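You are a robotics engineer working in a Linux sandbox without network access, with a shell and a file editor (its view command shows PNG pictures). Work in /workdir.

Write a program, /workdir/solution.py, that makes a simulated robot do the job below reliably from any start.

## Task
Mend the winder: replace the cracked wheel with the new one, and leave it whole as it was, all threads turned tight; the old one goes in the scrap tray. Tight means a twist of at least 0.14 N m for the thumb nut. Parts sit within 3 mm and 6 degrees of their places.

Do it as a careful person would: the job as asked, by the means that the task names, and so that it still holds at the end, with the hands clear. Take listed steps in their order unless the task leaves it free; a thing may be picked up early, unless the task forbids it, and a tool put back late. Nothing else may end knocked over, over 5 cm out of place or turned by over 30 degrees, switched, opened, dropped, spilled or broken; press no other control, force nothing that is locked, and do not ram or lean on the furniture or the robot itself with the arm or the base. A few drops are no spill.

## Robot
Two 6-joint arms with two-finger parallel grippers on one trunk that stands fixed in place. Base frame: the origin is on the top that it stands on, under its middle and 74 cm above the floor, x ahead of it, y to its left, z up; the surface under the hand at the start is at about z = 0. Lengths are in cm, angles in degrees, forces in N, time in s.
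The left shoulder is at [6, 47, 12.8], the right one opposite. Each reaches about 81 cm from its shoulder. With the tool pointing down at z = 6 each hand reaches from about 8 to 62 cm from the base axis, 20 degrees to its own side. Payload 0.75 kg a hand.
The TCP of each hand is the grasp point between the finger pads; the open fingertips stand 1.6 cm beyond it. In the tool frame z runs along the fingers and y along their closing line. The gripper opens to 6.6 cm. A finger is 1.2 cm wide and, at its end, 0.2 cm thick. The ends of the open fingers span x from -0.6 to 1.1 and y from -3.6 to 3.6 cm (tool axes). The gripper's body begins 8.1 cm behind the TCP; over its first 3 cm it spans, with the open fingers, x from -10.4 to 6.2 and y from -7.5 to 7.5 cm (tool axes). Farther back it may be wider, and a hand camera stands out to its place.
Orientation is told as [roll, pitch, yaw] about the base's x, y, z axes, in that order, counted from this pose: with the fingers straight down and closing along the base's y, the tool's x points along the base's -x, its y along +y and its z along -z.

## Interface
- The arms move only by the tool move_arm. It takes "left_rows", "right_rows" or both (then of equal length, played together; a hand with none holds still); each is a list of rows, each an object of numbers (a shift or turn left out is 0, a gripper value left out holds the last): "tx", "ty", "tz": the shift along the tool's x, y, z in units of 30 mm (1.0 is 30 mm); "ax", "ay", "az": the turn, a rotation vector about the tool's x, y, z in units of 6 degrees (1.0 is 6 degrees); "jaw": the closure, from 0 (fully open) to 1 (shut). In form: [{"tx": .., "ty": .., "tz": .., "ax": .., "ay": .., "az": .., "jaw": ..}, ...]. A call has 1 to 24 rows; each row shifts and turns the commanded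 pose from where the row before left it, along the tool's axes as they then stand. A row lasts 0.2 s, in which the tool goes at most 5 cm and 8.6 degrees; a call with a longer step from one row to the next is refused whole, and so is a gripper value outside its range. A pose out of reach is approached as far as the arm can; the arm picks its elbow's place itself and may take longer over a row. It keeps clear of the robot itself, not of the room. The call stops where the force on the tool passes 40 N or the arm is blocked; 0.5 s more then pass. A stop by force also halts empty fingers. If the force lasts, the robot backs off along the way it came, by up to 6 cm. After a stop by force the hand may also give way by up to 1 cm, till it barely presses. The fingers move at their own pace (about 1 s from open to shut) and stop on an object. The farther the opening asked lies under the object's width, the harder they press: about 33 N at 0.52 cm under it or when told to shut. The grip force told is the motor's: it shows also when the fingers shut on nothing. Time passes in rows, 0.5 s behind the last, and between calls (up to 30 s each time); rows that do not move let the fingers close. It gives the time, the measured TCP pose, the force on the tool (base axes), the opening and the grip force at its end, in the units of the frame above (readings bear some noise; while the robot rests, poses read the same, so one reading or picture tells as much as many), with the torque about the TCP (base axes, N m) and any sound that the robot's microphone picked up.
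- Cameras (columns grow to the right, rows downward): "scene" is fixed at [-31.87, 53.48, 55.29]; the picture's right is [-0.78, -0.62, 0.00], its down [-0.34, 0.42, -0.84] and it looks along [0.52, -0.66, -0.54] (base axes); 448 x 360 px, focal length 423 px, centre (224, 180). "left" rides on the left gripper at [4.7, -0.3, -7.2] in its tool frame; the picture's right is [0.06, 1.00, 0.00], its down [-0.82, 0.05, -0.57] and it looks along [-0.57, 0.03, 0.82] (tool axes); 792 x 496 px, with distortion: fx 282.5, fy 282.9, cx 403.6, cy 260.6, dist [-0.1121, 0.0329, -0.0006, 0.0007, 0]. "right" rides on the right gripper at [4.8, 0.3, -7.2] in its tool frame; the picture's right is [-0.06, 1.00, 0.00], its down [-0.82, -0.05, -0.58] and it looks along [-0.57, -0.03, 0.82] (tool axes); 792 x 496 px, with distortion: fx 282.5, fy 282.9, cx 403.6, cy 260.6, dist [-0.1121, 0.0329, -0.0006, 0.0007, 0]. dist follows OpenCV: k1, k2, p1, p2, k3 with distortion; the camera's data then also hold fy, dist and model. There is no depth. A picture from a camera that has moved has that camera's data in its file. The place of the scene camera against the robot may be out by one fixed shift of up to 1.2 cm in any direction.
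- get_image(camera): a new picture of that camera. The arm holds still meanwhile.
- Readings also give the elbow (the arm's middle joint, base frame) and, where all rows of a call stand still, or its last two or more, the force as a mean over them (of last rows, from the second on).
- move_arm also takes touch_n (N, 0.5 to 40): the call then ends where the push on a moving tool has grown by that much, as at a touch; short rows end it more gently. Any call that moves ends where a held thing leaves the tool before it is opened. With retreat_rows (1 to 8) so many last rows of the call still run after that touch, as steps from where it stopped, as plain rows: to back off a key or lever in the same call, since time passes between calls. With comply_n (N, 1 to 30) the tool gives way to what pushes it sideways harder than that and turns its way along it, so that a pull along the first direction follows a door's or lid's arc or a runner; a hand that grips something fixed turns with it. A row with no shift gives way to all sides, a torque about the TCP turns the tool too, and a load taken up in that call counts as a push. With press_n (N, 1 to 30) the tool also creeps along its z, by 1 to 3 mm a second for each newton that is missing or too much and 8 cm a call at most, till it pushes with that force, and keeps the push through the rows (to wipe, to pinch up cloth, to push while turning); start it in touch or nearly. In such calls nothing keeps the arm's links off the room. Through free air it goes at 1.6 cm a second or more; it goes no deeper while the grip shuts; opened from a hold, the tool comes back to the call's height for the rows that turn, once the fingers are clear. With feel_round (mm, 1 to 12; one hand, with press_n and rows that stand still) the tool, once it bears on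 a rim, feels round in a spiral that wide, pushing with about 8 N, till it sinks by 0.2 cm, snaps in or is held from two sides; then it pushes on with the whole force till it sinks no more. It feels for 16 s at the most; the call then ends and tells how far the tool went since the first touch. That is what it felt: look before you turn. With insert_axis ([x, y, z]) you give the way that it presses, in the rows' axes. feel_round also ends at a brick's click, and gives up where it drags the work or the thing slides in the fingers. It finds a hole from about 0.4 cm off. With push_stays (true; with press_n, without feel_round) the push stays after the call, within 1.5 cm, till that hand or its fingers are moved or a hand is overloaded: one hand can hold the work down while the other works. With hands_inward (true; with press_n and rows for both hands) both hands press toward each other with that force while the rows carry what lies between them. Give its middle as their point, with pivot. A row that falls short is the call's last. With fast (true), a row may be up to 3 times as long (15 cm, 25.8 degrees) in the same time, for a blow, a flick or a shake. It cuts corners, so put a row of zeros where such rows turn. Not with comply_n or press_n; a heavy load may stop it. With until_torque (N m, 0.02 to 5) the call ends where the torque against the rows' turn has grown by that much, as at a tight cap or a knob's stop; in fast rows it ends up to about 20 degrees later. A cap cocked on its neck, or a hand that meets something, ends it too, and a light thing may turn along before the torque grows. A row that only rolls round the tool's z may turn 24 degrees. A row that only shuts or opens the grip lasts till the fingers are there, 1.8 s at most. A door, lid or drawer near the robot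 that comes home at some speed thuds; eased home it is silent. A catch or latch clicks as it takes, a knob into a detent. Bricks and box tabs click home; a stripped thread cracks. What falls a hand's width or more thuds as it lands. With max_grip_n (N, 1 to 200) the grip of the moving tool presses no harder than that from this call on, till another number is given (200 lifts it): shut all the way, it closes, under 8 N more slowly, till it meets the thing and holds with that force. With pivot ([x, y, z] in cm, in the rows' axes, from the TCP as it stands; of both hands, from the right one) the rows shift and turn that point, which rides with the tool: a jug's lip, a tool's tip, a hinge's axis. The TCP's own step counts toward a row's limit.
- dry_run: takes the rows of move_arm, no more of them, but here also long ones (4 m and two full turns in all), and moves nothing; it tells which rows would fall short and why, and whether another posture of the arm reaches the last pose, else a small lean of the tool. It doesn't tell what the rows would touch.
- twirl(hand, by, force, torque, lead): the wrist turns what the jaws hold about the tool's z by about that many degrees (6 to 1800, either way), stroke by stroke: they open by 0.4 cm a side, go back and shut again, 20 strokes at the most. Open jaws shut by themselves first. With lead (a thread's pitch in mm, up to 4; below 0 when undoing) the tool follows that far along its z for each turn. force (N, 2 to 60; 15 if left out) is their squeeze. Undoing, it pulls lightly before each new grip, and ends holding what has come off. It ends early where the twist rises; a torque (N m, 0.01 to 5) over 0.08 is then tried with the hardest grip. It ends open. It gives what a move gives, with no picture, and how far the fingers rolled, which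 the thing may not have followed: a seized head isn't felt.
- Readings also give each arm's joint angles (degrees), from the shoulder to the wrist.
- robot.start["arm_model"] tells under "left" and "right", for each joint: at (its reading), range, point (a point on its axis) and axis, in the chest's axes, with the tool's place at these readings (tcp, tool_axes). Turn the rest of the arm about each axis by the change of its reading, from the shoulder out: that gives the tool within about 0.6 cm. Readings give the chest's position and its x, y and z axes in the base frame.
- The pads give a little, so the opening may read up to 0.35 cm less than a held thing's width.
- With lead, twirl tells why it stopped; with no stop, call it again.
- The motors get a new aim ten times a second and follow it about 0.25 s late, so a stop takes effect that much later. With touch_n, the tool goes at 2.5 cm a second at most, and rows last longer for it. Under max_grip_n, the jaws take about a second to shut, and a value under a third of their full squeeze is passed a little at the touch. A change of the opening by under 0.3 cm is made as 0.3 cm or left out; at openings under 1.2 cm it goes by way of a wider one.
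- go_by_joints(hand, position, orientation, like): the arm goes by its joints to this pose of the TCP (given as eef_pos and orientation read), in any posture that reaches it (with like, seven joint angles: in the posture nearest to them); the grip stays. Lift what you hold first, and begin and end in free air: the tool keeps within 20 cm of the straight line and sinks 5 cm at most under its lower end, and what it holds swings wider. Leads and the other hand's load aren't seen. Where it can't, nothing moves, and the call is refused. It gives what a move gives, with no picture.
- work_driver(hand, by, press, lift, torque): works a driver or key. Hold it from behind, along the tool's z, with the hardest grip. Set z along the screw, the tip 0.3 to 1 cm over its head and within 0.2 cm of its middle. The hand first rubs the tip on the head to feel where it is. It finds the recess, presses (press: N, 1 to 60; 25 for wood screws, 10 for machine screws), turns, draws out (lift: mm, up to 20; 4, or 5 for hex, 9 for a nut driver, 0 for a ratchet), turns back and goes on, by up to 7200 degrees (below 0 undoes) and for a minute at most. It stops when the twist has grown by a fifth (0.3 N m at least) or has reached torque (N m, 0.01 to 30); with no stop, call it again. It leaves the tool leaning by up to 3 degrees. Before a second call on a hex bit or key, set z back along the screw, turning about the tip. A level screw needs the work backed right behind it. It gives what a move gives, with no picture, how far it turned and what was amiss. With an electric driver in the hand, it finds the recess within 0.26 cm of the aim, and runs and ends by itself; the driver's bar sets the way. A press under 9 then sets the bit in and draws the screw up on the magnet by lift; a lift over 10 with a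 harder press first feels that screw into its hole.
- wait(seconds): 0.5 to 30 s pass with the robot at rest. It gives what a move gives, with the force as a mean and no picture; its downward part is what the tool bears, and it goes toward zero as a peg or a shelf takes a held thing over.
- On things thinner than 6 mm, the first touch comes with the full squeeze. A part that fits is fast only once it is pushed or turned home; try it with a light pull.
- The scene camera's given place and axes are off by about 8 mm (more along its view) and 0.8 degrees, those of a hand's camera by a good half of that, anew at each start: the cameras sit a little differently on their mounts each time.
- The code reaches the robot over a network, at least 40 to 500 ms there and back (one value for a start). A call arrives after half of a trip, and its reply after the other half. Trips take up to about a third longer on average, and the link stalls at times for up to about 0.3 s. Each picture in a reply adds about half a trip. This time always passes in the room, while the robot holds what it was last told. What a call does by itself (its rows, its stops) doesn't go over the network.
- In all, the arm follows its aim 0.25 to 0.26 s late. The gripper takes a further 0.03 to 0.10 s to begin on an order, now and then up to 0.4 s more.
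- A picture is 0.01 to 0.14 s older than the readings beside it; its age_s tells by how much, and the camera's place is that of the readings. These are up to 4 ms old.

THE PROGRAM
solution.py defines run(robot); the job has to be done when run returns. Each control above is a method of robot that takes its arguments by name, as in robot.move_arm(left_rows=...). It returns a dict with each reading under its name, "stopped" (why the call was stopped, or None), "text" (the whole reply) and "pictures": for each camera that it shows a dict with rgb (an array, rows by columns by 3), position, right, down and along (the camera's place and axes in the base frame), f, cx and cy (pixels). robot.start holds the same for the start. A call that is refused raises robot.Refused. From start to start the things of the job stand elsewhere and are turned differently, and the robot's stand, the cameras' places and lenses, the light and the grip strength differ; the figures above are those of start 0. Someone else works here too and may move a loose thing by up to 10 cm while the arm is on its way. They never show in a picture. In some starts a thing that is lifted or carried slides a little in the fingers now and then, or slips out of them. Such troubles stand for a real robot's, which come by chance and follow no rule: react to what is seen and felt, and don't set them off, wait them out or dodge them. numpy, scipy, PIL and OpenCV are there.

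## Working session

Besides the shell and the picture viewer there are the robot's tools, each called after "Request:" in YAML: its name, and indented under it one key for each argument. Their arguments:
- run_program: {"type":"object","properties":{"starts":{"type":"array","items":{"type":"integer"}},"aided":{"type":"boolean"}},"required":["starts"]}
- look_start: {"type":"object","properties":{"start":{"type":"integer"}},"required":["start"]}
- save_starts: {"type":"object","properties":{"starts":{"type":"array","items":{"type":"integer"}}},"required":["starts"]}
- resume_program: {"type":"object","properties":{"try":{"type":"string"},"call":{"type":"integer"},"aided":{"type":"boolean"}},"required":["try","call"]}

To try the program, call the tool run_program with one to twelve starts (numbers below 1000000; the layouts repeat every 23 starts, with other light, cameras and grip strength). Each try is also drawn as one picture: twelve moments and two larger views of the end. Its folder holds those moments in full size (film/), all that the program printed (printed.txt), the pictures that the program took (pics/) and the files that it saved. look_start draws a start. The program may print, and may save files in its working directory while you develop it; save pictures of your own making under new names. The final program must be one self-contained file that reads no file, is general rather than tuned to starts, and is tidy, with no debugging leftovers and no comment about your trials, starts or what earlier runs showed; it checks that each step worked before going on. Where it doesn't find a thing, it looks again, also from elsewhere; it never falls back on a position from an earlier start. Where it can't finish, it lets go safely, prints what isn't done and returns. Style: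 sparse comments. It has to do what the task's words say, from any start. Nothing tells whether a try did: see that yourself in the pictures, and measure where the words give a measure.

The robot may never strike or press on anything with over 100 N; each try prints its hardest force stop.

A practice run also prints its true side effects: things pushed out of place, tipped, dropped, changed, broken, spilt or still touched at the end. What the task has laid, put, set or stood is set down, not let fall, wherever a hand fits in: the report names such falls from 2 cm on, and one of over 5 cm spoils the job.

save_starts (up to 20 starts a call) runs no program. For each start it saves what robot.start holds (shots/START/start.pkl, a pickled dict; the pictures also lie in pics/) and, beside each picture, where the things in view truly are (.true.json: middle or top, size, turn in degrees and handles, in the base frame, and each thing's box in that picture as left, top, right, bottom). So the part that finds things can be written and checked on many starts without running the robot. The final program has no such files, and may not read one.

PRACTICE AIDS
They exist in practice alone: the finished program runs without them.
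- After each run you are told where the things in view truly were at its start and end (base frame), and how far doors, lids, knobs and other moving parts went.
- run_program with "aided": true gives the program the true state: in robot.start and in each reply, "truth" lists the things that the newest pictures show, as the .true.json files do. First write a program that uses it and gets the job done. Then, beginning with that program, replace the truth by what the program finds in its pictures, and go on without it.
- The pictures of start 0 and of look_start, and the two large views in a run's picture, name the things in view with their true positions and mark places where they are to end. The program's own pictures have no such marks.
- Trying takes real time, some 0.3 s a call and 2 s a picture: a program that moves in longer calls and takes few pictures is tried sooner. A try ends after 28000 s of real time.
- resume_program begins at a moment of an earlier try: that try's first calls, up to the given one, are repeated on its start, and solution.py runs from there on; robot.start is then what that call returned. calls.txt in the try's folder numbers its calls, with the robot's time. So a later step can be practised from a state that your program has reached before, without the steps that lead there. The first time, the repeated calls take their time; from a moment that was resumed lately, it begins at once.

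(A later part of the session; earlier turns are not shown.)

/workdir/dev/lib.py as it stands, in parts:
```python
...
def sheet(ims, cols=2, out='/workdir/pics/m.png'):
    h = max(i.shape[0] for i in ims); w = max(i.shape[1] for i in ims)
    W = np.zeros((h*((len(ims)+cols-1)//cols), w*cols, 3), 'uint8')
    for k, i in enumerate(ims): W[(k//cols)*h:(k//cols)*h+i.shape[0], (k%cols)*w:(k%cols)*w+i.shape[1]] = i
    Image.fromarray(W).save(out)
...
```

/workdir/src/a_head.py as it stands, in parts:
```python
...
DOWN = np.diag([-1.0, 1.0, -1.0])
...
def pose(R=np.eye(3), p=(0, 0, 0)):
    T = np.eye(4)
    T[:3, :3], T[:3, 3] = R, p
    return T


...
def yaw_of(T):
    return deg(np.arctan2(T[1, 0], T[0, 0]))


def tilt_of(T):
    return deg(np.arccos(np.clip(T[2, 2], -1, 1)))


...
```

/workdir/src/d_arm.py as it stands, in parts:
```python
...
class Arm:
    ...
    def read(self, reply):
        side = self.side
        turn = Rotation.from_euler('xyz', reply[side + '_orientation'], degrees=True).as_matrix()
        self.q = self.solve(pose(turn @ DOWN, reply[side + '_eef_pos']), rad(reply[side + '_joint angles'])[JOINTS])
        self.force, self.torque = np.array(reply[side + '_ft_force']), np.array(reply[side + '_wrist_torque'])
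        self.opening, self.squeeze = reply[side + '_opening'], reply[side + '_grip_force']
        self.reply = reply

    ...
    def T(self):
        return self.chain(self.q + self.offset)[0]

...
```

```bash
cd /workdir; cat dev/tmpw.py dev/t2.py dev/lib.py
```

```text
def build(p, extra):
    S = Shape()
    rect = rectangle(-6.5-p['e'], 12.5+p['e'], -6.6-p['e'], 6.6+p['e'], p['r'], (36, 26))
    S.silhouette(rect, p['z0'], p['z1'], GREEN)
    S.edge(rectangle(p['l0'], p['l1'], p['l2'], p['l3'], 0, (14, 3)), p['zl'], YELLOW)
    S.edge(circle(p['rr'], p['rx'], p['ry'], 20), p['zr'], RED)
    S.edge(circle(p['tr'], p['tx'], p['ty'], 12), p['tz'], ANY, -1)
    S.edge(circle(p['br'], p['bx'], 0, 16), p['bz'], ANY, -1)
    S.edge(rectangle(-2.1-p['be'], 2.1+p['be'], -6.4-p['be'], 6.4+p['be'], 0, (8, 24)), 4.6)
    for s in (-1, 1):
        S.edge(circle(p['pr'], 0, s*p['py'], 8), p['pz'], LIGHT)
    S.edge(circle(p['nr'], n=32), 7.8, ANY, -1)
    S.edge(circle(p['nh'], n=16), 7.8, DARK)
    S.edge(circle(p['ar'], n=10), p['az'], LIGHT)
    S.edge(circle(p['cr'], p['cx'], 0, 32), p['cz'], ANY)
    S.edge(circle(p['wr'], n=60), p['wz'], (-.8, .8, 0))
    S.edge(circle(p['wr2'], n=60), p['wz2'], LIGHT)
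    S.edge(circle(p['wr3'], n=60), p['wz3'], DARK)
    S.boxes += [(np.array([-2.05,-6.35,3.6]), np.array([2.05,6.35,4.55])), (np.array([-6,-.55,5.4]), np.array([3,.55,6]))]
    S.cylinders += [(0,0,1.33,4.6,7.7), (3.6,0,1.43,5.3,6.0), (-5.4,0,.8,6,9.1), (0,0,4.1,1.8,2.6), (p['bx'],0,p['br']-.05,1,p['bz']-.05), (10.3,3.9,.35,1,6.5), (10.2,-2.8,.8,1,2.3)]
    return S
WPAR = {'e': -0.019, 'r': 1.427, 'z0': 0.0, 'z1': 1.296, 'l0': 3.891, 'l1': 10.509, 'l2': -5.952, 'l3': -4.835, 'zl': 1.436, 'rr': 1.299, 'rx': 10.196, 'ry': 3.806, 'zr': 1.428, 'tr': 0.799, 'tx': 9.992, 'ty': -2.794, 'tz': 2.932, 'br': 1.034, 'bx': 5.431, 'bz': 4.282, 'be': -0.014, 'pr': 0.145, 'py': 5.39, 'pz': 5.133, 'nr': 1.343, 'nh': 0.44, 'ar': 0.29, 'az': 7.699, 'cr': 1.468, 'cx': 3.585, 'cz': 6.261, 'wr': 4.2, 'wz': 2.769, 'wr2': 3.698, 'wz2': 3.05, 'wr3': 3.292, 'wz3': 3.075}
WINDER = build(WPAR, 0)
def truth(a, name):
    return [t for t in a.truth if t['name'] == name and 'centre' in t][0]
def locate(a, W, S=None, wide=False):
    S = S or WINDER; v = a.look(); P = information(1., 4., a.T[:3, 3] - W[:3, 3]); g = (-.7, 0, .7) if wide else (0,)
    f = max([fit_shape([(v, S, [])], shifted(W, (x, y, 0)), P, (20, 14, 10, 6, 4, 3, 2) if wide else (8, 6, 4, 3, 2), W) for x in g for y in g], key=lambda f: f.count)
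    T = W @ inv(f.T) @ a.T; e = diff(a.T, T); a.correct(T)
    log('locate', round(f.support, 2), e[:3], deg(e[3:]), 'offset', deg(a.offset)); return v
def setup(robot):
    L, R = Arm(robot, 'left'), Arm(robot, 'right')
    for a in (L, R): log(a.calibrate(robot.start['pictures'][a.side]))
    t = truth(R, 'thumb nut'); W = flat(*t['centre'][:2], 0, t['yaw'])
    return L, R, W
def tr(a, *names): log([(t['name'], t['centre'], t['yaw'], t['tilt'], t['foot_top_z']) for t in a.truth if t['name'] in names and 'centre' in t])
def base_only():
    S = Shape(); p = WPAR
    S.silhouette(rectangle(-6.48, 12.48, -6.58, 6.58, 1.43, (36, 26)), 0, 1.3, GREEN)
    S.edge(rectangle(p['l0'], p['l1'], p['l2'], p['l3'], 0, (14, 3)), p['zl'], YELLOW)
    S.edge(circle(p['rr'], p['rx'], p['ry'], 20), p['zr'], RED)
    S.edge(circle(p['tr'], p['tx'], p['ty'], 12), p['tz'], ANY, -1)
    S.edge(circle(p['br'], p['bx'], 0, 16), p['bz'], ANY, -1)
    for s in (-1, 1): S.edge(circle(p['pr'], 0, s*p['py'], 8), p['pz'], LIGHT)
    S.edge(circle(p['ar'], n=10), p['az'], LIGHT)
    S.boxes = WINDER.boxes[:1]; S.cylinders = WINDER.cylinders[3:]
    return S
BASE = base_only()
def refit(a, W, S=None):
    v = a.look(); f = fit_shape([(v, S or BASE, [])], W, information((1, 1, .1), (.3, .3, 5)), (14, 10, 6, 4, 3, 2))
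    U = flat(*f.T[:2, 3], 0, yaw_of(f.T)); a.correct(U @ inv(f.T) @ a.T); log('refit', round(f.support, 2), U[:2, 3], yaw_of(U)); return U
def plan_strokes(a, p):
    y0 = 13.5 * a.sign
    if a.reaches(hand(p, y0), .3): return 0, -a.sign * 60, 140
    for half in (70, 60, 50, 40):
        lean = max(a.least_lean(p, y0 + s * half) or 99 for s in (-1, 1))
        if lean <= 20: break
    return lean, y0, half
def stroke(a, p, y0, y1, lean, rise=0, free=False):
    if lean == 0:
        n = int(np.ceil(abs(y1 - y0) / 23))
        a.send([dict(az=-(y1 - y0) / n / 6)] * n + [dict(tz=-rise / 3)] * bool(rise))
        a.aim = a.solve(shifted(a.chain(a.aim)[0], (0, 0, rise)), a.aim); a.aim[5] -= a.sign * -rad(y1 - y0)
    else:
        n = int(np.ceil(abs(y1 - y0) / 7.5))
        a.follow([hand(p + (0, 0, rise * k / n), y0 + (y1 - y0) * k / n, lean) for k in range(1, n + 1)], free=free)
def orbit(a, p, z, views):
    for yaw, lean in views:
        lean = max(lean, a.least_lean((p[0], p[1], z), yaw) or 0) if lean >= 0 else lean
        T = hand((p[0], p[1], z), yaw, lean)
        if a.reaches(T): a.move(T); a.look()
def set_down(a, T):
    a.move(shifted(T, (0, 0, 1.2))); a.look()
    ok = a.move(shifted(T, (0, 0, -1.2)), step=.4, touch_n=6, free=False); log('touch', not ok, a.T[2, 3] - T[2, 3])
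def crank_grip(a, C):
    best = None
    for flip in (0, 180):
        for th in (0, -12, 12, -25, 25):
            for side in (0, -3, 3, -6, 6):
                yaw = yaw_of(C) + flip + th
                if abs(wrap(yaw)) > 130: continue
                for lean in range(0, 30, 3):
                    T = hand((0, 0, 0), yaw, lean, side); T = shifted(T, C[:3, 3] + (0, 0, 5.55) - T[:3, :3] @ (.2, 0, 1.6))
                    cost = lean + .3 * abs(th) + 1.2 * abs(side) + .01 * abs(wrap(yaw))
                    if best and cost > best[0]: break
                    if a.reaches(T, .6): best = cost, T, (yaw, th, lean, side); break
    log('crank grip', best[2]); return best[1]
def grip_at(p, yaw, lean, side=0, x=.2):
    T = hand((0, 0, 0), yaw, lean, side); return shifted(T, p - T[:3, :3] @ (x, 0, 1.6))
def up(T, z): return shifted(T, (0, 0, z))
def run(robot):
    L, R, W = setup(robot); c = W[:3, 3]
    a, b = (L, R) if c[1] > 0 else (R, L); s = a.sign
    b.move(hand((28, 32 * b.sign, 27), 0))
    a.move(hand((24, 10 * s, 24), 0)); a.move(hand(c + (0, 0, 13), 13 * s, a.least_lean(c + (0, 0, 13), 13 * s) + 3)); locate(a, W, wide=True)
    a.jaws(3.9); z = 8.35
    lean, mid, half = plan_strokes(a, c + (0, 0, z)); log('strokes', lean, mid, half)
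    a.move(hand(c + (0, 0, 11.5), mid - half / 2, lean))
    a.move(hand(c + (0, 0, 10.5), mid - half, lean)); locate(a, W)
    a.settle(hand(c + (0, 0, z), mid - half, lean), .1, 3)
    done = 0
    for k in range(24):
        a.jaws(0, 25 if k == 0 else 12); rise = .125 * 2 * half / 360
        stroke(a, c + (0, 0, z), mid - half, mid + half, lean, rise); z += rise; done += 2 * half
        if done > 5.7 * 360:
            T = a.T; a.move(shifted(T, (0, 0, .6)), free=False)
            if a.T[2, 3] > T[2, 3] + .25: break
            a.move(T, free=False)
        a.jaws(3.9)
        if lean and k % 3 == 2: W = refit(a, W); c = W[:3, 3]; tr(a, 'thumb nut', 'bobbin winder', 'crank')
        stroke(a, c + (0, 0, z), mid + half, mid - half, lean, free=True)
    a.move(shifted(a.T, (0, 0, 3.5))); a.look(); tr(a, 'thumb nut', 'bobbin winder', 'crank')
    a.move(hand(c + (0, 0, 13), mid if lean else 0, lean)); a.look()
    spot = np.array([27, 39 * s, 0]); a.move(hand(spot + (0, 0, 13), 0, lean))
    set_down(a, hand(spot + (0, 0, 8.35 - 6.3), 0, lean)); a.jaws(4.5); a.look(); a.move(shifted(a.T, (0, 0, 4))); a.look(); tr(a, 'thumb nut')
    a.move(hand(spot + (0, 0, 13), 0, lean)); a.look(); a.jaws(6.6)
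    a.move(hand(c + (0, 0, 13), 13 * s, lean)); W = refit(a, W); c = W[:3, 3]
    if lean: orbit(a, c, 11.5, [(0, 0), (0, 30), (-50 * s, 0), (50 * s, 0)])
    log('CRANK'); G = crank_grip(a, W); a.jaws(4.2); a.move(up(G, 4.5)); W = refit(a, W); c = W[:3, 3]; G = crank_grip(a, W)
    a.settle(up(G, 2), .1, 3); a.move(G); a.look(); a.jaws(0, 25); a.look(); a.move(up(G, 3.5), step=.5, free=False); a.look(); tr(a, 'crank', 'bobbin winder')
    a.move(up(G, 6)); a.look(); tr(a, 'crank')
    spot = np.array([35, 44 * s, 0]); P = shifted(G, spot - c); a.move(up(P, 6)); set_down(a, up(P, -5.3)); tr(a, 'crank'); a.jaws(4.5); a.look(); a.move(up(a.T, 4)); a.look(); tr(a, 'crank')
    orbit(a, spot, 8, [(0, 0), (-60 * s, 0), (0, 25)]); a.move(hand(spot + (0, 0, 14), 0))
    log('BRIDGE'); a.jaws(5.6); yaw = wrap(yaw_of(W) + 90, 180); lean = a.least_lean(c + (0, 0, 5), yaw); lean += 2 * bool(lean)
    a.move(hand(c + (0, 0, 13), yaw, lean)); W = refit(a, W); c = W[:3, 3]
    orbit(a, c, 10.5, [(0, 30), (-50 * s, 0), (-90 * s, 0)])
    G = grip_at(c + (0, 0, 3.6), yaw, lean); a.move(up(G, 5)); a.settle(up(G, 3), .1, 3); a.look(); a.move(G); a.look(); a.jaws(0, 25); a.look()
    a.move(up(G, 2.5), step=.5, free=False); a.look(); tr(a, 'bearing bridge', 'bobbin winder', 'cracked wheel'); a.move(up(G, 5), step=.5); a.look(); a.move(up(G, 8)); a.look(); tr(a, 'bearing bridge')
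    spot = np.array([27, 52 * s, 0]); P = shifted(G, spot - c); a.move(up(P, 8)); set_down(a, up(P, -3.6)); a.jaws(6); a.look(); a.move(up(a.T, 4)); a.look(); tr(a, 'bearing bridge')
    orbit(a, spot, 8, [(0, 0), (-60 * s, 0)]); a.move(hand(spot + (0, 0, 14), 0))
    log('WHEEL'); a.jaws(4.5); yaw = 13 * s; lean = a.least_lean(c + (0, 0, 5), yaw); lean += 2 * bool(lean)
    a.move(hand(c + (0, 0, 13), yaw, lean)); W = refit(a, W); c = W[:3, 3]
    orbit(a, c, 10.5, [(0, 30), (-50 * s, 0), (-90 * s, 0), (-90 * s, -20)])
    G = grip_at(c + (0, 0, 3.9), yaw, lean); a.move(up(G, 5)); a.settle(up(G, 3), .1, 3); a.look(); a.move(G); a.look(); a.jaws(0, 25); a.look()
    a.move(up(G, 3), step=.5, free=False); a.look(); tr(a, 'bobbin winder', 'cracked wheel'); a.move(up(G, 7), step=.5); a.look(); a.move(up(G, 9)); a.look(); tr(a, 'cracked wheel')
    spot = np.array([38, 33 * s, 0]); P = shifted(G, spot - c); a.move(up(shifted(P, (-8, 0, 0)), 9)); a.move(up(P, 9)); set_down(a, up(P, -1.8)); a.jaws(5); a.look(); a.move(up(a.T, 4)); a.look(); tr(a, 'cracked wheel')
    a.move(hand((28, 30 * s, 16), 0)); a.jaws(6.6); a.move(hand(c + (0, 0, 13), yaw, lean)); W = refit(a, W); c = W[:3, 3]
    orbit(a, c, 10.5, [(0, 0), (0, 30), (-50 * s, 0), (-90 * s, 0), (-90 * s, -20), (50 * s, 0)])
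    log('END')
import pickle, glob, sys, os
for f in sorted(glob.glob('/workdir/src/*.py')): exec(compile(open(f).read(), f, 'exec'))
from PIL import Image
np.set_printoptions(suppress=True, linewidth=200, precision=3)
def readpose(d, h): return pose(Rotation.from_euler('xyz', d[h+'_orientation'], degrees=True).as_matrix() @ DOWN, d[h+'_eef_pos'])
def ld(f):
    d = pickle.load(open(f, 'rb')); return d, d['pictures'][d['hand']]
def overlay(view, items, scale=2, crop=None, gamma=0.8):
    im = (255*(view.rgb/255.)**gamma).astype('uint8')
    im = cv2.resize(im, None, fx=scale, fy=scale, interpolation=cv2.INTER_CUBIC)
    for k, (shape, T) in enumerate(items):
        idx = view.visible(shape, T, [o for j, o in enumerate(items) if j != k])
        if not len(idx): continue
        uv, n = view.normals(shape, T, idx); off, w = view.find_edges(uv, n, shape.colour[idx], 2)
        for p, o, ww in zip(uv, off, w):
            c = (0,255,0) if ww > .5 and abs(o) < 1.1 else ((255,255,0) if ww > .1 and abs(o) < 1.1 else (255,0,255))
            cv2.circle(im, tuple((((p+.5)*scale-.5)*8).round().astype(int)), 10, c, -1, cv2.LINE_AA, 3)
    if crop: im = im[int(crop[1]*scale):int(crop[3]*scale), int(crop[0]*scale):int(crop[2]*scale)]
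    return im
def sheet(ims, cols=2, out='/workdir/pics/m.png'):
    h = max(i.shape[0] for i in ims); w = max(i.shape[1] for i in ims)
    W = np.zeros((h*((len(ims)+cols-1)//cols), w*cols, 3), 'uint8')
    for k, i in enumerate(ims): W[(k//cols)*h:(k//cols)*h+i.shape[0], (k%cols)*w:(k%cols)*w+i.shape[1]] = i
    Image.fromarray(W).save(out)
def calibrate(build, par, free, obs, iters=(6,4,3,2,2), verbose=True):
    """obs: list of dict(s=[(view, extra, others)], T, prior, anchor); build(par, extra)->Shape"""
    for reach in iters:
        Hs = np.zeros((len(free),)*2); gs = np.zeros(len(free)); keep = []; allr = []; cache = {}
        for o in obs:
            T = o['T']; Haa = o['prior'].copy(); ga = o['prior']@diff(o.get('anchor', T), T); Hab = np.zeros((6, len(free)))
            for view, extra, others in o['s']:
                if extra not in cache: cache[extra] = build(par, extra), [build({**par, k: par[k]+1e-3}, extra) for k in free]
                S, SS = cache[extra]
                idx = view.visible(S, T, others)
                if not len(idx): continue
                uv, n = view.normals(S, T, idx)
                off, wt = view.find_edges(uv, n, S.colour[idx], reach)
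                r = -off; w = wt/(1+(r/(.4*reach))**2)**2
                f = lambda s, U: ((view.project(apply(U, s.P[idx]))-uv)*n).sum(1)
                A = np.stack([f(S, nudge(T, e*1e-4))/1e-4 for e in np.eye(6)], 1); B = np.stack([f(s, T)/1e-3 for s in SS], 1)
                Haa += A.T@(A*w[:, None]); Hab += A.T@(B*w[:, None]); ga += A.T@(w*r)
                Hs += B.T@(B*w[:, None]); gs += B.T@(w*r); allr.append(r[wt > .5])
            Hs -= Hab.T@np.linalg.solve(Haa, Hab); gs -= Hab.T@np.linalg.solve(Haa, ga)
            keep.append((Haa, Hab, ga))
        Hs += np.eye(len(free))*20
        dp = -np.linalg.solve(Hs, gs)
        for k, d in zip(free, dp): par[k] += d
        for o, (Haa, Hab, ga) in zip(obs, keep): o['T'] = nudge(o['T'], -np.linalg.solve(Haa, ga+Hab@dp))
        allr = np.concatenate(allr)
    sd = np.sqrt(np.diag(inv(Hs)))
    if verbose: print('mad', np.median(abs(allr)).round(3), len(allr)); print(', '.join(f'{k}={par[k]:.3f}({s:.3f})' for k, s in zip(free, sd)))
    return par
```

```bash
cd /workdir; cat > dev/ls15.py <<'E'
exec(open('/workdir/dev/lib.py').read())
for f in sorted(glob.glob(sys.argv[1]+'/v*.pkl')):
    d = pickle.load(open(f,'rb')); T = d['T']
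    tr = [(t['name'][:7], np.round(t['centre'],1).tolist(), t['yaw']) for t in (d['truth'] or []) if 'centre' in t and t['name'] in ('thumb nut','crank','bearing bridge','cracked wheel')]
    print(f[-7:-4], T[:3,3].round(1), round(yaw_of(T@pose(DOWN))), round(180-tilt_of(T)), d['opening'], *[f"{n}{c}" for n,c,y in tr])
E
python dev/ls15.py runs/015_start0 | cut -c1-200; python - <<'E'
import pickle,json
d=pickle.load(open('/workdir/runs/015_start0/v001.pkl','rb'))
for t in d['truth']: print(t)
E
```

```text
001 [18.4  0.6 12.8] 13 3 6.59 bearing[18.4, 0.5, 4.1] crank[18.4, 1.1, 7.2] thumb n[18.4, 0.5, 7.0] cracked[18.4, 0.5, 3.5]
002 [18.5  0.5 10.2] 160 0 3.9 bearing[18.4, 0.5, 4.1] crank[18.4, 1.1, 7.2] thumb n[18.4, 0.5, 7.0] cracked[18.4, 0.5, 3.5]
003 [18.4  0.7 12.3] 79 1 2.78 bearing[18.4, 0.5, 4.1] crank[18.4, 1.1, 7.2] thumb n[18.3, 0.6, 11.7] cracked[18.4, 0.5, 3.5]
004 [18.5  0.4 13.1] 0 0 2.78 bearing[18.4, 0.5, 4.1] crank[18.4, 1.1, 7.2] thumb n[18.5, 0.5, 12.4] cracked[18.4, 0.5, 3.5]
005 [26.7 38.8  3.1] 0 1 2.78 bearing[18.4, 0.5, 4.1] crank[18.4, 1.1, 7.2] thumb n[26.3, 38.7, 2.0] cracked[18.4, 0.5, 3.5]
006 [26.8 39.1  1.9] 0 1 4.42 bearing[18.4, 0.5, 4.1] crank[18.4, 1.1, 7.2] thumb n[26.3, 38.8, 0.8] cracked[18.4, 0.5, 3.5]
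007 [26.5 39.2  6. ] 0 1 4.48 bearing[18.4, 0.5, 4.1] crank[18.4, 1.1, 7.2] thumb n[26.3, 38.8, 0.8] cracked[18.4, 0.5, 3.5]
008 [26.8 39.  12.8] 0 0 4.48 bearing[18.4, 0.5, 4.1] crank[18.4, 1.1, 7.2] thumb n[26.3, 38.8, 0.8] cracked[18.4, 0.5, 3.5]
009 [18.6  0.9 12. ] 13 2 6.56 bearing[18.4, 0.5, 4.1] crank[18.4, 1.1, 7.2] thumb n[26.3, 38.8, 0.8] cracked[18.4, 0.5, 3.5]
010 [18.6  0.6 11.6] 86 0 4.16 bearing[18.4, 0.5, 4.1] crank[18.4, 1.1, 7.2] thumb n[26.3, 38.8, 0.8] cracked[18.4, 0.5, 3.5]
011 [18.4  0.6  7.2] 86 0 4.16 bearing[18.4, 0.5, 4.1] crank[18.4, 1.1, 7.2] thumb n[26.3, 38.8, 0.8] cracked[18.4, 0.5, 3.5]
012 [18.4  0.6  7. ] 86 0 2.53 bearing[18.4, 0.5, 4.1] crank[18.4, 1.1, 7.2] thumb n[26.3, 38.8, 0.8] cracked[18.4, 0.5, 3.5]
013 [18.3  0.9 10.4] 86 1 2.53 bearing[18.4, 0.5, 4.1] crank[18.3, 1.3, 10.5] thumb n[26.3, 38.8, 0.8] cracked[18.4, 0.5, 3.5]
014 [18.4  0.9 12.8] 86 1 2.53 bearing[18.4, 0.5, 4.1] crank[18.3, 1.3, 13.0] thumb n[26.3, 38.8, 0.8] cracked[18.4, 0.5, 3.5]
015 [35.1 44.2  3. ] 86 1 2.53 bearing[18.4, 0.5, 4.1] crank[34.7, 44.3, 2.9] thumb n[26.3, 38.8, 0.8] cracked[18.4, 0.5, 3.5]
016 [34.9 44.3  1.9] 86 1 4.54 bearing[18.4, 0.5, 4.1] crank[34.6, 44.4, 1.9] thumb n[26.3, 38.8, 0.8] cracked[18.4, 0.5, 3.5]
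017 [34.8 44.4  6. ] 86 1 4.54 bearing[18.4, 0.5, 4.1] crank[34.6, 44.4, 1.9] thumb n[26.3, 38.8, 0.8] cracked[18.4, 0.5, 3.5]
018 [34.9 43.9  8.1] 0 0 4.54 bearing[18.4, 0.5, 4.1] crank[34.6, 44.4, 1.9] thumb n[26.3, 38.8, 0.8] cracked[18.4, 0.5, 3.5]
019 [35.  43.9  7.8] -60 0 4.54 bearing[18.4, 0.5, 4.1] crank[34.6, 44.4, 1.9] thumb n[26.3, 38.8, 0.8] cracked[18.4, 0.5, 3.5]
020 [34.9 43.9  7.9] 0 25 4.54 bearing[18.4, 0.5, 4.1] crank[34.6, 44.4, 1.9] thumb n[26.3, 38.8, 0.8] cracked[18.4, 0.5, 3.5]
021 [18.5  0.9 11.9] -4 2 5.63 bearing[18.4, 0.5, 4.1] crank[34.6, 44.4, 1.9] thumb n[26.3, 38.8, 0.8] cracked[18.4, 0.5, 3.5]
022 [18.6  0.4 10.4] 0 30 5.63 bearing[18.4, 0.5, 4.1] crank[34.6, 44.4, 1.9] thumb n[26.3, 38.8, 0.8] cracked[18.4, 0.5, 3.5]
023 [18.4  0.4 10.4] -50 0 5.63 bearing[18.4, 0.5, 4.1] crank[34.6, 44.4, 1.9] thumb n[26.3, 38.8, 0.8] cracked[18.4, 0.5, 3.5]
024 [18.4  0.5 10.5] -90 0 5.63 bearing[18.4, 0.5, 4.1] crank[34.6, 44.4, 1.9] thumb n[26.3, 38.8, 0.8] cracked[18.4, 0.5, 3.5]
025 [18.6  0.5  8.2] -4 0 5.63 bearing[18.4, 0.5, 4.1] crank[34.6, 44.4, 1.9] thumb n[26.3, 38.8, 0.8] cracked[18.4, 0.5, 3.5]
026 [18.6  0.4  5.3] -4 0 5.63 bearing[18.4, 0.5, 4.1] crank[34.6, 44.4, 1.9] thumb n[26.3, 38.8, 0.8] cracked[18.4, 0.5, 3.5]
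027 [18.7  0.4  5.2] -4 0 4.13 bearing[18.4, 0.5, 4.1] crank[34.6, 44.4, 1.9] thumb n[26.3, 38.8, 0.8] cracked[18.4, 0.5, 3.5]
028 [18.5  0.6  7.5] -4 0 4.13 bearing[18.3, 0.7, 6.4] crank[34.6, 44.4, 1.9] thumb n[26.3, 38.8, 0.8] cracked[18.4, 0.5, 3.5]
029 [18.5  0.8  9.9] -4 1 4.13 bearing[18.3, 0.9, 8.8] crank[34.6, 44.4, 1.9] thumb n[26.3, 38.8, 0.8] cracked[18.4, 0.5, 3.5]
030 [18.6  0.7 13.1] -4 0 4.13 bearing[18.4, 0.7, 12.1] crank[34.6, 44.4, 1.9] thumb n[26.3, 38.8, 0.8] cracked[18.4, 0.5, 3.5]
031 [27.2 51.9  2.9] -4 1 4.13 bearing[26.6, 51.4, 1.5] crank[34.6, 44.4, 1.9] thumb n[26.3, 38.8, 0.8] cracked[18.4, 0.5, 3.5]
032 [27.2 52.   1.9] -4 0 6.02 bearing[26.6, 51.4, 0.5] crank[34.6, 44.4, 1.9] thumb n[26.3, 38.8, 0.8] cracked[18.4, 0.5, 3.5]
033 [26.9 52.1  5.9] -4 1 6.05 bearing[26.6, 51.4, 0.5] crank[34.6, 44.4, 1.9] thumb n[26.3, 38.8, 0.8] cracked[18.4, 0.5, 3.5]
034 [26.8 52.   8. ] 0 0 6.05 bearing[26.6, 51.4, 0.5] crank[34.6, 44.4, 1.9] thumb n[26.3, 38.8, 0.8] cracked[18.4, 0.5, 3.5]
035 [27.1 51.9  7.7] -60 1 6.05 bearing[26.6, 51.4, 0.5] crank[34.6, 44.4, 1.9] thumb n[26.3, 38.8, 0.8] cracked[18.4, 0.5, 3.5]
036 [17.9  1.  11.8] 12 2 4.54 bearing[26.6, 51.4, 0.5] crank[34.6, 44.4, 1.9] thumb n[26.3, 38.8, 0.8] cracked[18.4, 0.5, 3.5]
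037 [18.5  0.6 10.2] 0 30 4.54 bearing[26.6, 51.4, 0.5] crank[34.6, 44.4, 1.9] thumb n[26.3, 38.8, 0.8] cracked[18.4, 0.5, 3.5]
038 [18.5  0.5 10.4] -50 0 4.54 bearing[26.6, 51.4, 0.5] crank[34.6, 44.4, 1.9] thumb n[26.3, 38.8, 0.8] cracked[18.4, 0.5, 3.5]
039 [18.4  0.7 10.5] -90 0 4.54 bearing[26.6, 51.4, 0.5] crank[34.6, 44.4, 1.9] thumb n[26.3, 38.8, 0.8] cracked[18.4, 0.5, 3.5]
040 [18.3  0.6 10.6] -90 20 4.54 bearing[26.6, 51.4, 0.5] crank[34.6, 44.4, 1.9] thumb n[26.3, 38.8, 0.8] cracked[18.4, 0.5, 3.5]
041 [18.6  0.6  8.4] 13 0 4.54 bearing[26.6, 51.4, 0.5] crank[34.6, 44.4, 1.9] thumb n[26.3, 38.8, 0.8] cracked[18.4, 0.5, 3.5]
042 [18.6  0.8  5.7] 13 0 4.54 bearing[26.6, 51.4, 0.5] crank[34.6, 44.4, 1.9] thumb n[26.3, 38.8, 0.8] cracked[18.4, 0.5, 3.5]
043 [18.6  0.6  5.4] 13 1 2.72 bearing[26.6, 51.4, 0.5] crank[34.6, 44.4, 1.9] thumb n[26.3, 38.8, 0.8] cracked[18.4, 0.6, 3.5]
044 [18.6  0.6  8.2] 13 0 2.72 bearing[26.6, 51.4, 0.5] crank[34.6, 44.4, 1.9] thumb n[26.3, 38.8, 0.8] cracked[18.4, 0.6, 6.4]
045 [18.5  0.7 12.2] 13 0 2.72 bearing[26.6, 51.4, 0.5] crank[34.6, 44.4, 1.9] thumb n[26.3, 38.8, 0.8] cracked[18.3, 0.7, 10.3]
046 [18.6  0.7 14.4] 13 0 2.72 bearing[26.6, 51.4, 0.5] crank[34.6, 44.4, 1.9] thumb n[26.3, 38.8, 0.8] cracked[18.4, 0.7, 12.5]
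047 [38.5 32.9  4.9] 13 0 2.72 bearing[26.6, 51.4, 0.5] crank[34.6, 44.4, 1.9] thumb n[26.3, 38.8, 0.8] cracked[38.0, 32.7, 2.7]
048 [38.1 33.1  3.9] 13 1 5.02 bearing[26.6, 51.4, 0.5] crank[34.6, 44.4, 1.9] thumb n[26.3, 38.8, 0.8] cracked[37.7, 32.8, 1.7]
049 [38.  33.3  7.8] 14 1 5.02 bearing[26.6, 51.4, 0.5] crank[34.6, 44.4, 1.9] thumb n[26.3, 38.8, 0.8] cracked[37.7, 32.8, 1.7]
050 [18.4  0.8 12.2] 13 1 6.59 bearing[26.6, 51.4, 0.5] crank[34.6, 44.4, 1.9] thumb n[26.3, 38.8, 0.8] cracked[37.7, 32.8, 1.7]
051 [18.5  0.5 10.3] 0 0 6.59 bearing[26.6, 51.4, 0.5] crank[34.6, 44.4, 1.9] thumb n[26.3, 38.8, 0.8] cracked[37.7, 32.8, 1.7]
052 [18.6  0.7 10.5] 0 30 6.59 bearing[26.6, 51.4, 0.5] crank[34.6, 44.4, 1.9] thumb n[26.3, 38.8, 0.8] cracked[37.7, 32.8, 1.7]
053 [18.4  0.5 10.4] -50 0 6.59 bearing[26.6, 51.4, 0.5] crank[34.6, 44.4, 1.9] thumb n[26.3, 38.8, 0.8] cracked[37.7, 32.8, 1.7]
054 [18.3  0.8 10.5] -90 0 6.59 bearing[26.6, 51.4, 0.5] crank[34.6, 44.4, 1.9] thumb n[26.3, 38.8, 0.8] cracked[37.7, 32.8, 1.7]
055 [18.4  0.6 10.6] -90 20 6.59 bearing[26.6, 51.4, 0.5] crank[34.6, 44.4, 1.9] thumb n[26.3, 38.8, 0.8] cracked[37.7, 32.8, 1.7]
056 [18.4  0.8 10.4] 50 0 6.59 bearing[26.6, 51.4, 0.5] crank[34.6, 44.4, 1.9] thumb n[26.3, 38.8, 0.8] cracked[37.7, 32.8, 1.7]
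{'name': 'bobbin winder', 'centre': [18.2, -2.5, 3.8], 'size': [19.0, 13.2, 7.6], 'yaw': -94.0, 'tilt': 0, 'foot_top_z': [0.0, 7.6]}
{'name': 'new wheel', 'centre': [18.9, -24.2, 2.5], 'size': [8.4, 8.4, 3.4], 'yaw': -16.0, 'tilt': 0, 'foot_top_z': [0.8, 4.3]}
{'name': 'bearing bridge', 'centre': [18.4, 0.5, 4.1], 'size': [4.2, 12.8, 1.0], 'yaw': -94.0, 'tilt': 0, 'foot_top_z': [3.6, 4.6]}
{'name': 'crank', 'centre': [18.4, 1.1, 7.2], 'size': [11.2, 3.0, 3.8], 'yaw': -94.0, 'tilt': 0, 'foot_top_z': [5.3, 9.1]}
{'name': 'thumb nut', 'centre': [18.4, 0.5, 7.0], 'size': [2.8, 2.8, 1.5], 'yaw': -94.0, 'tilt': 0, 'foot_top_z': [6.3, 7.8]}
{'name': 'cracked wheel', 'centre': [18.4, 0.5, 3.5], 'size': [8.4, 8.4, 3.4], 'yaw': -94.0, 'tilt': 0, 'foot_top_z': [1.8, 5.3]}
{'name': 'scrap tray', 'top': [14.7, 21.3, 0.4], 'size': [12.4, 12.4], 'yaw': -63.0}
{'name': 'winder leaflet', 'centre': [39.1, -4.1, 13.3], 'size': [42.0, 19.3, 26.5], 'yaw': -97.0, 'tilt': 0, 'foot_top_z': [0.0, 26.5]}
{'name': 'scrap tray', 'centre': [14.7, 21.3, 1.3], 'size': [13.0, 13.0, 2.6], 'yaw': -63.0, 'tilt': 0, 'foot_top_z': [0.0, 2.6]}
{'name': 'spare wheel board', 'centre': [14.9, -21.3, 1.0], 'size': [11.2, 11.2, 2.0], 'yaw': -106.0, 'tilt': 0, 'foot_top_z': [0.0, 2.0]}
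```

```bash
cd /workdir; cat > dev/show.py <<'E'
exec(open('/workdir/dev/lib.py').read())
import argparse
ap = argparse.ArgumentParser(); ap.add_argument('run'); ap.add_argument('n', nargs='+', type=int); ap.add_argument('-c', type=int, default=3); ap.add_argument('-s', type=float, default=1); ap.add_argument('-b', type=int, nargs=4, default=[0,0,792,496]); ap.add_argument('-g', type=float, default=.8)
a = ap.parse_args(); ims = []
for n in a.n:
    d = pickle.load(open(f'{a.run}/v{n:03d}.pkl','rb')); im = d['pic']['rgb'][a.b[1]:a.b[3], a.b[0]:a.b[2]]
    im = cv2.resize((255*(im/255.)**a.g).astype('uint8'), None, fx=a.s, fy=a.s, interpolation=cv2.INTER_CUBIC if a.s>1 else cv2.INTER_AREA)
    cv2.putText(im, str(n), (4,18), 0, .6, (255,255,0), 2); ims.append(im)
sheet(ims, a.c)
E
python dev/show.py runs/015_start0 3 7 12 14 17 20 27 30 33 43 46 49 -b 150 60 650 440 -c 3 -s 1.2
```

```text
(no output)
```

View /workdir/pics/m.png

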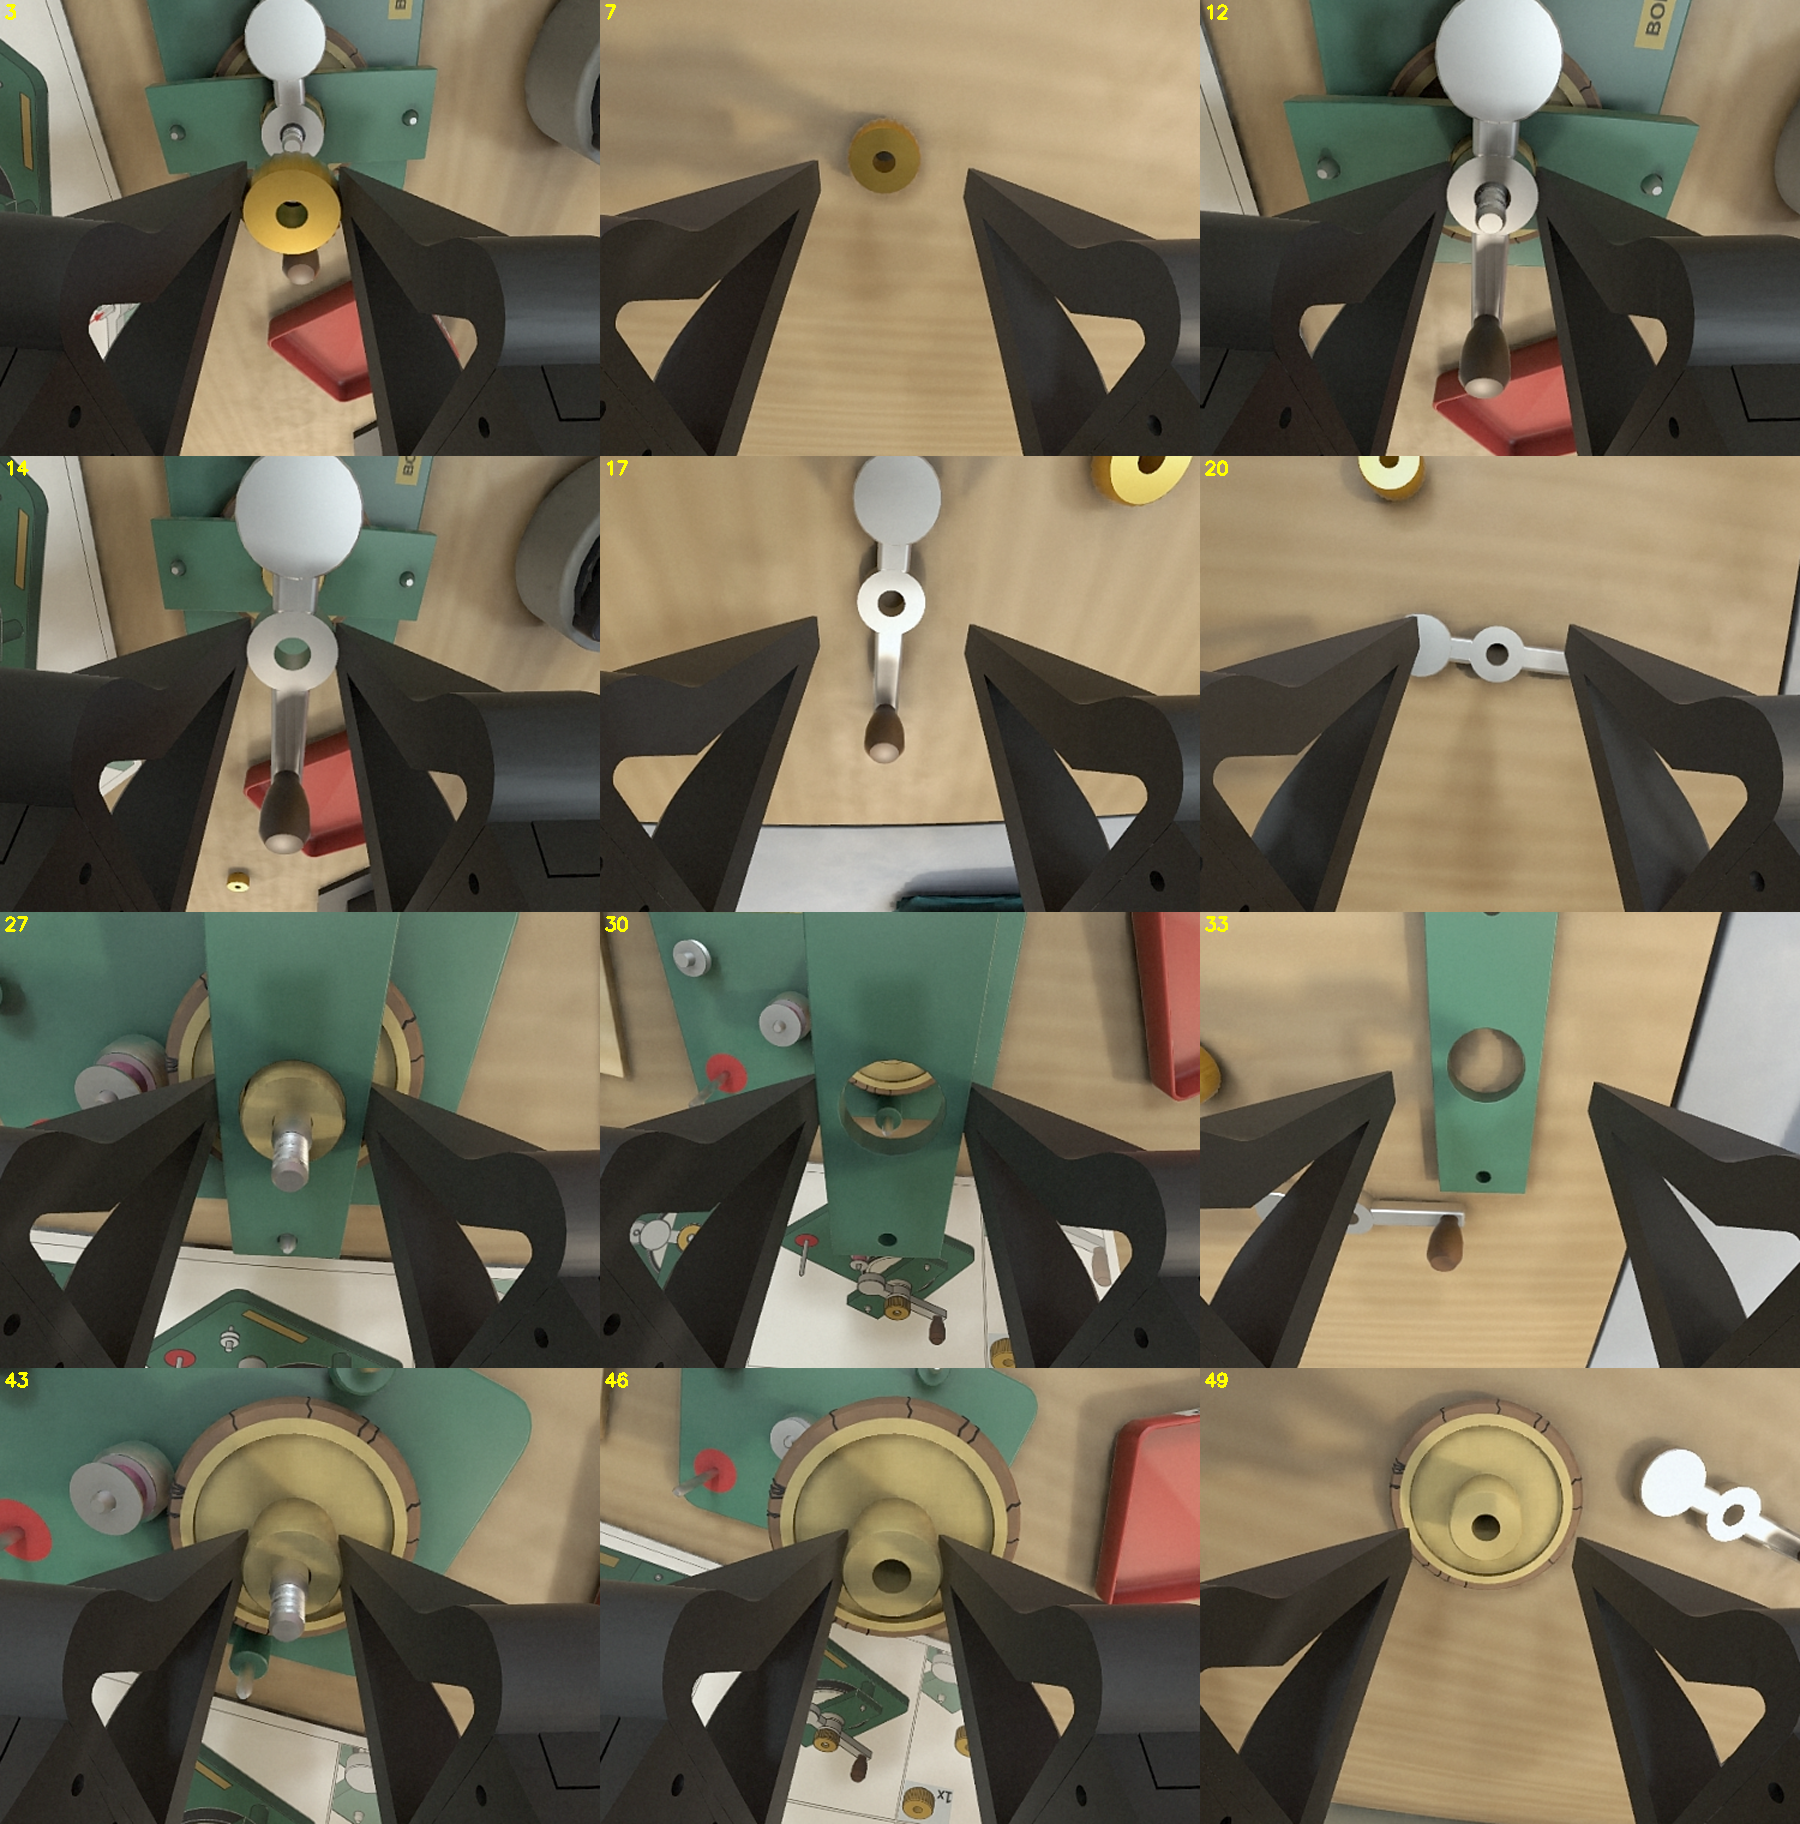

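```bash
cd /workdir; python dev/show.py runs/015_start0 52 55 37 40 22 20 -b 230 120 570 380 -c 3 -s 1.8; cp pics/m.png pics/m1.png; python dev/show.py runs/015_start0 5 15 18 19 31 47 -b 150 0 650 440 -c 3 -s 1.2; cat dev/cal_w.py | head -60
```

```text
exec(open('/workdir/dev/lib.py').read())
fpar, mounts = pickle.load(open('/workdir/dev/mounts.pkl', 'rb'))
def finger_mask(v, tool, opening):
    for s in (-1, 1):
        for hull in ([(-.55,-.05,1.95),(.8,-.05,1.95),(.8,.4,1.95),(-.55,.4,1.95),(-2.9,.6,-5),(2.1,.6,-4),(2.1,3.,-4),(-2.9,3.,-5)], [(2.4,.5,-4),(2.55,4.2,-4),(3.1,.5,-5),(3.1,4.2,-5),(-2,.7,-6),(-2,4.2,-6),(2.5,4.2,-6)]):
            X = (np.array(hull)+[0, opening/2, 0])*[1, s, 1]
            X = np.vstack([X, (X[:, None]+X[None]).reshape(-1, 3)/2])
            cv2.fillConvexPoly(v.mask, cv2.convexHull(v.project(apply(tool, X)).astype(np.int32)), 1)
    v.mask = cv2.dilate(v.mask, np.ones((5, 5), np.uint8))
def build(p, extra):
    S = Shape()
    rect = rectangle(-6.5-p['e'], 12.5+p['e'], -6.6-p['e'], 6.6+p['e'], p['r'], (36, 26))
    S.silhouette(rect, p['z0'], p['z1'], GREEN)
    S.edge(rectangle(p['l0'], p['l1'], p['l2'], p['l3'], 0, (14, 3)), p['zl'], YELLOW)
    S.edge(circle(p['rr'], p['rx'], p['ry'], 20), p['zr'], RED)
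    S.edge(circle(p['tr'], p['tx'], p['ty'], 12), p['tz'], ANY, -1)
    S.edge(circle(p['br'], p['bx'], 0, 16), p['bz'], ANY, -1)
    S.edge(rectangle(-2.1-p['be'], 2.1+p['be'], -6.4-p['be'], 6.4+p['be'], 0, (8, 24)), 4.6)
    for s in (-1, 1):
        S.edge(circle(p['pr'], 0, s*p['py'], 8), p['pz'], LIGHT)
    S.edge(circle(p['nr'], n=32), 7.8, ANY, -1)
    S.edge(circle(p['nh'], n=16), 7.8, DARK)
    S.edge(circle(p['ar'], n=10), p['az'], LIGHT)
    S.edge(circle(p['cr'], p['cx'], 0, 32), p['cz'], ANY)
    S.edge(circle(p['wr'], n=60), p['wz'], (-.8, .8, 0))
    S.edge(circle(p['wr2'], n=60), p['wz2'], LIGHT)
    S.edge(circle(p['wr3'], n=60), p['wz3'], DARK)
    S.boxes += [(np.array([-2.05,-6.35,3.6]), np.array([2.05,6.35,4.55])), (np.array([-6,-.55,5.4]), np.array([3,.55,6]))]
    S.cylinders += [(0,0,1.33,4.6,7.7), (3.6,0,1.43,5.3,6.0), (-5.4,0,.8,6,9.1), (0,0,4.1,1.8,2.6), (p['bx'],0,p['br']-.05,1,p['bz']-.05), (10.3,3.9,.35,1,6.5), (10.2,-2.8,.8,1,2.3)]
    return S
par = dict(e=0, r=1.4, z0=0, z1=1.2, l0=3.9, l1=10.5, l2=-6, l3=-4.85, zl=1.3, rr=1.45, rx=10.3, ry=3.9, zr=1.3, tr=.85, tx=10.2, ty=-2.8, tz=2.5, br=1.1, bx=5.6, bz=4.2, be=0, pr=.17, py=5.42, pz=5.1, nr=1.38, nh=.42, ar=.28, az=7.6, cr=1.5, cx=3.6, cz=6.1, wr=4.2, wz=2.7, wr2=3.7, wz2=3., wr3=3.25, wz3=3.)
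if __name__ == '__main__':
    obs = []
    for st in (0, 2, 8, 19):
        for h in ('left', 'right'):
            W = None
            for k in range(5):
                d, c = ld(f'/workdir/runs/010_start{st}/w{h[0]}{k}.pkl'); tool = readpose(d['read'], h)
                v = View(c, tool@mounts[st, h]); finger_mask(v, tool, 6.6)
                t = [t for t in d['truth'] if t['name'] == 'thumb nut'][0]; W0 = flat(*t['centre'][:2], 0, t['yaw'])
                P = information(1., 4., tool[:3, 3]-W0[:3, 3]); S = build(par, 0)
                fs = [fit_shape([(v, S, [])], nudge(W0, np.array([a, b, 0, 0, 0, 0])), P, (20, 14, 10, 6, 4, 3), W0) for a in (-.7, 0, .7) for b in (-.7, 0, .7)]
                f = max(fs, key=lambda f: f.count)
                obs.append(dict(s=[(v, 0, [])], T=f.T, prior=P, anchor=W0, st=st, h=h, tool=tool, read=d['read']))
    calibrate(build, par, list(par), obs, (8,6,6,4,4,3,2,2,2))
    for o in obs:
        true = o['anchor']@inv(o['T'])@o['tool']; e = diff(o['tool'], true); R = o['tool'][:3, :3]
        print(o['st'], o['h'], e[:3].round(2), deg(e[3:]).round(1))
    pickle.dump((par, [{k: o[k] for k in o if k != 's'} for o in obs]), open('/workdir/dev/wobs.pkl', 'wb'))
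    sheet([overlay(obs[k]['s'][0][0], [(build(par, 0), obs[k]['T'])], 2, (170,0,640,330)) for k in (0, 11, 22, 38)])
```

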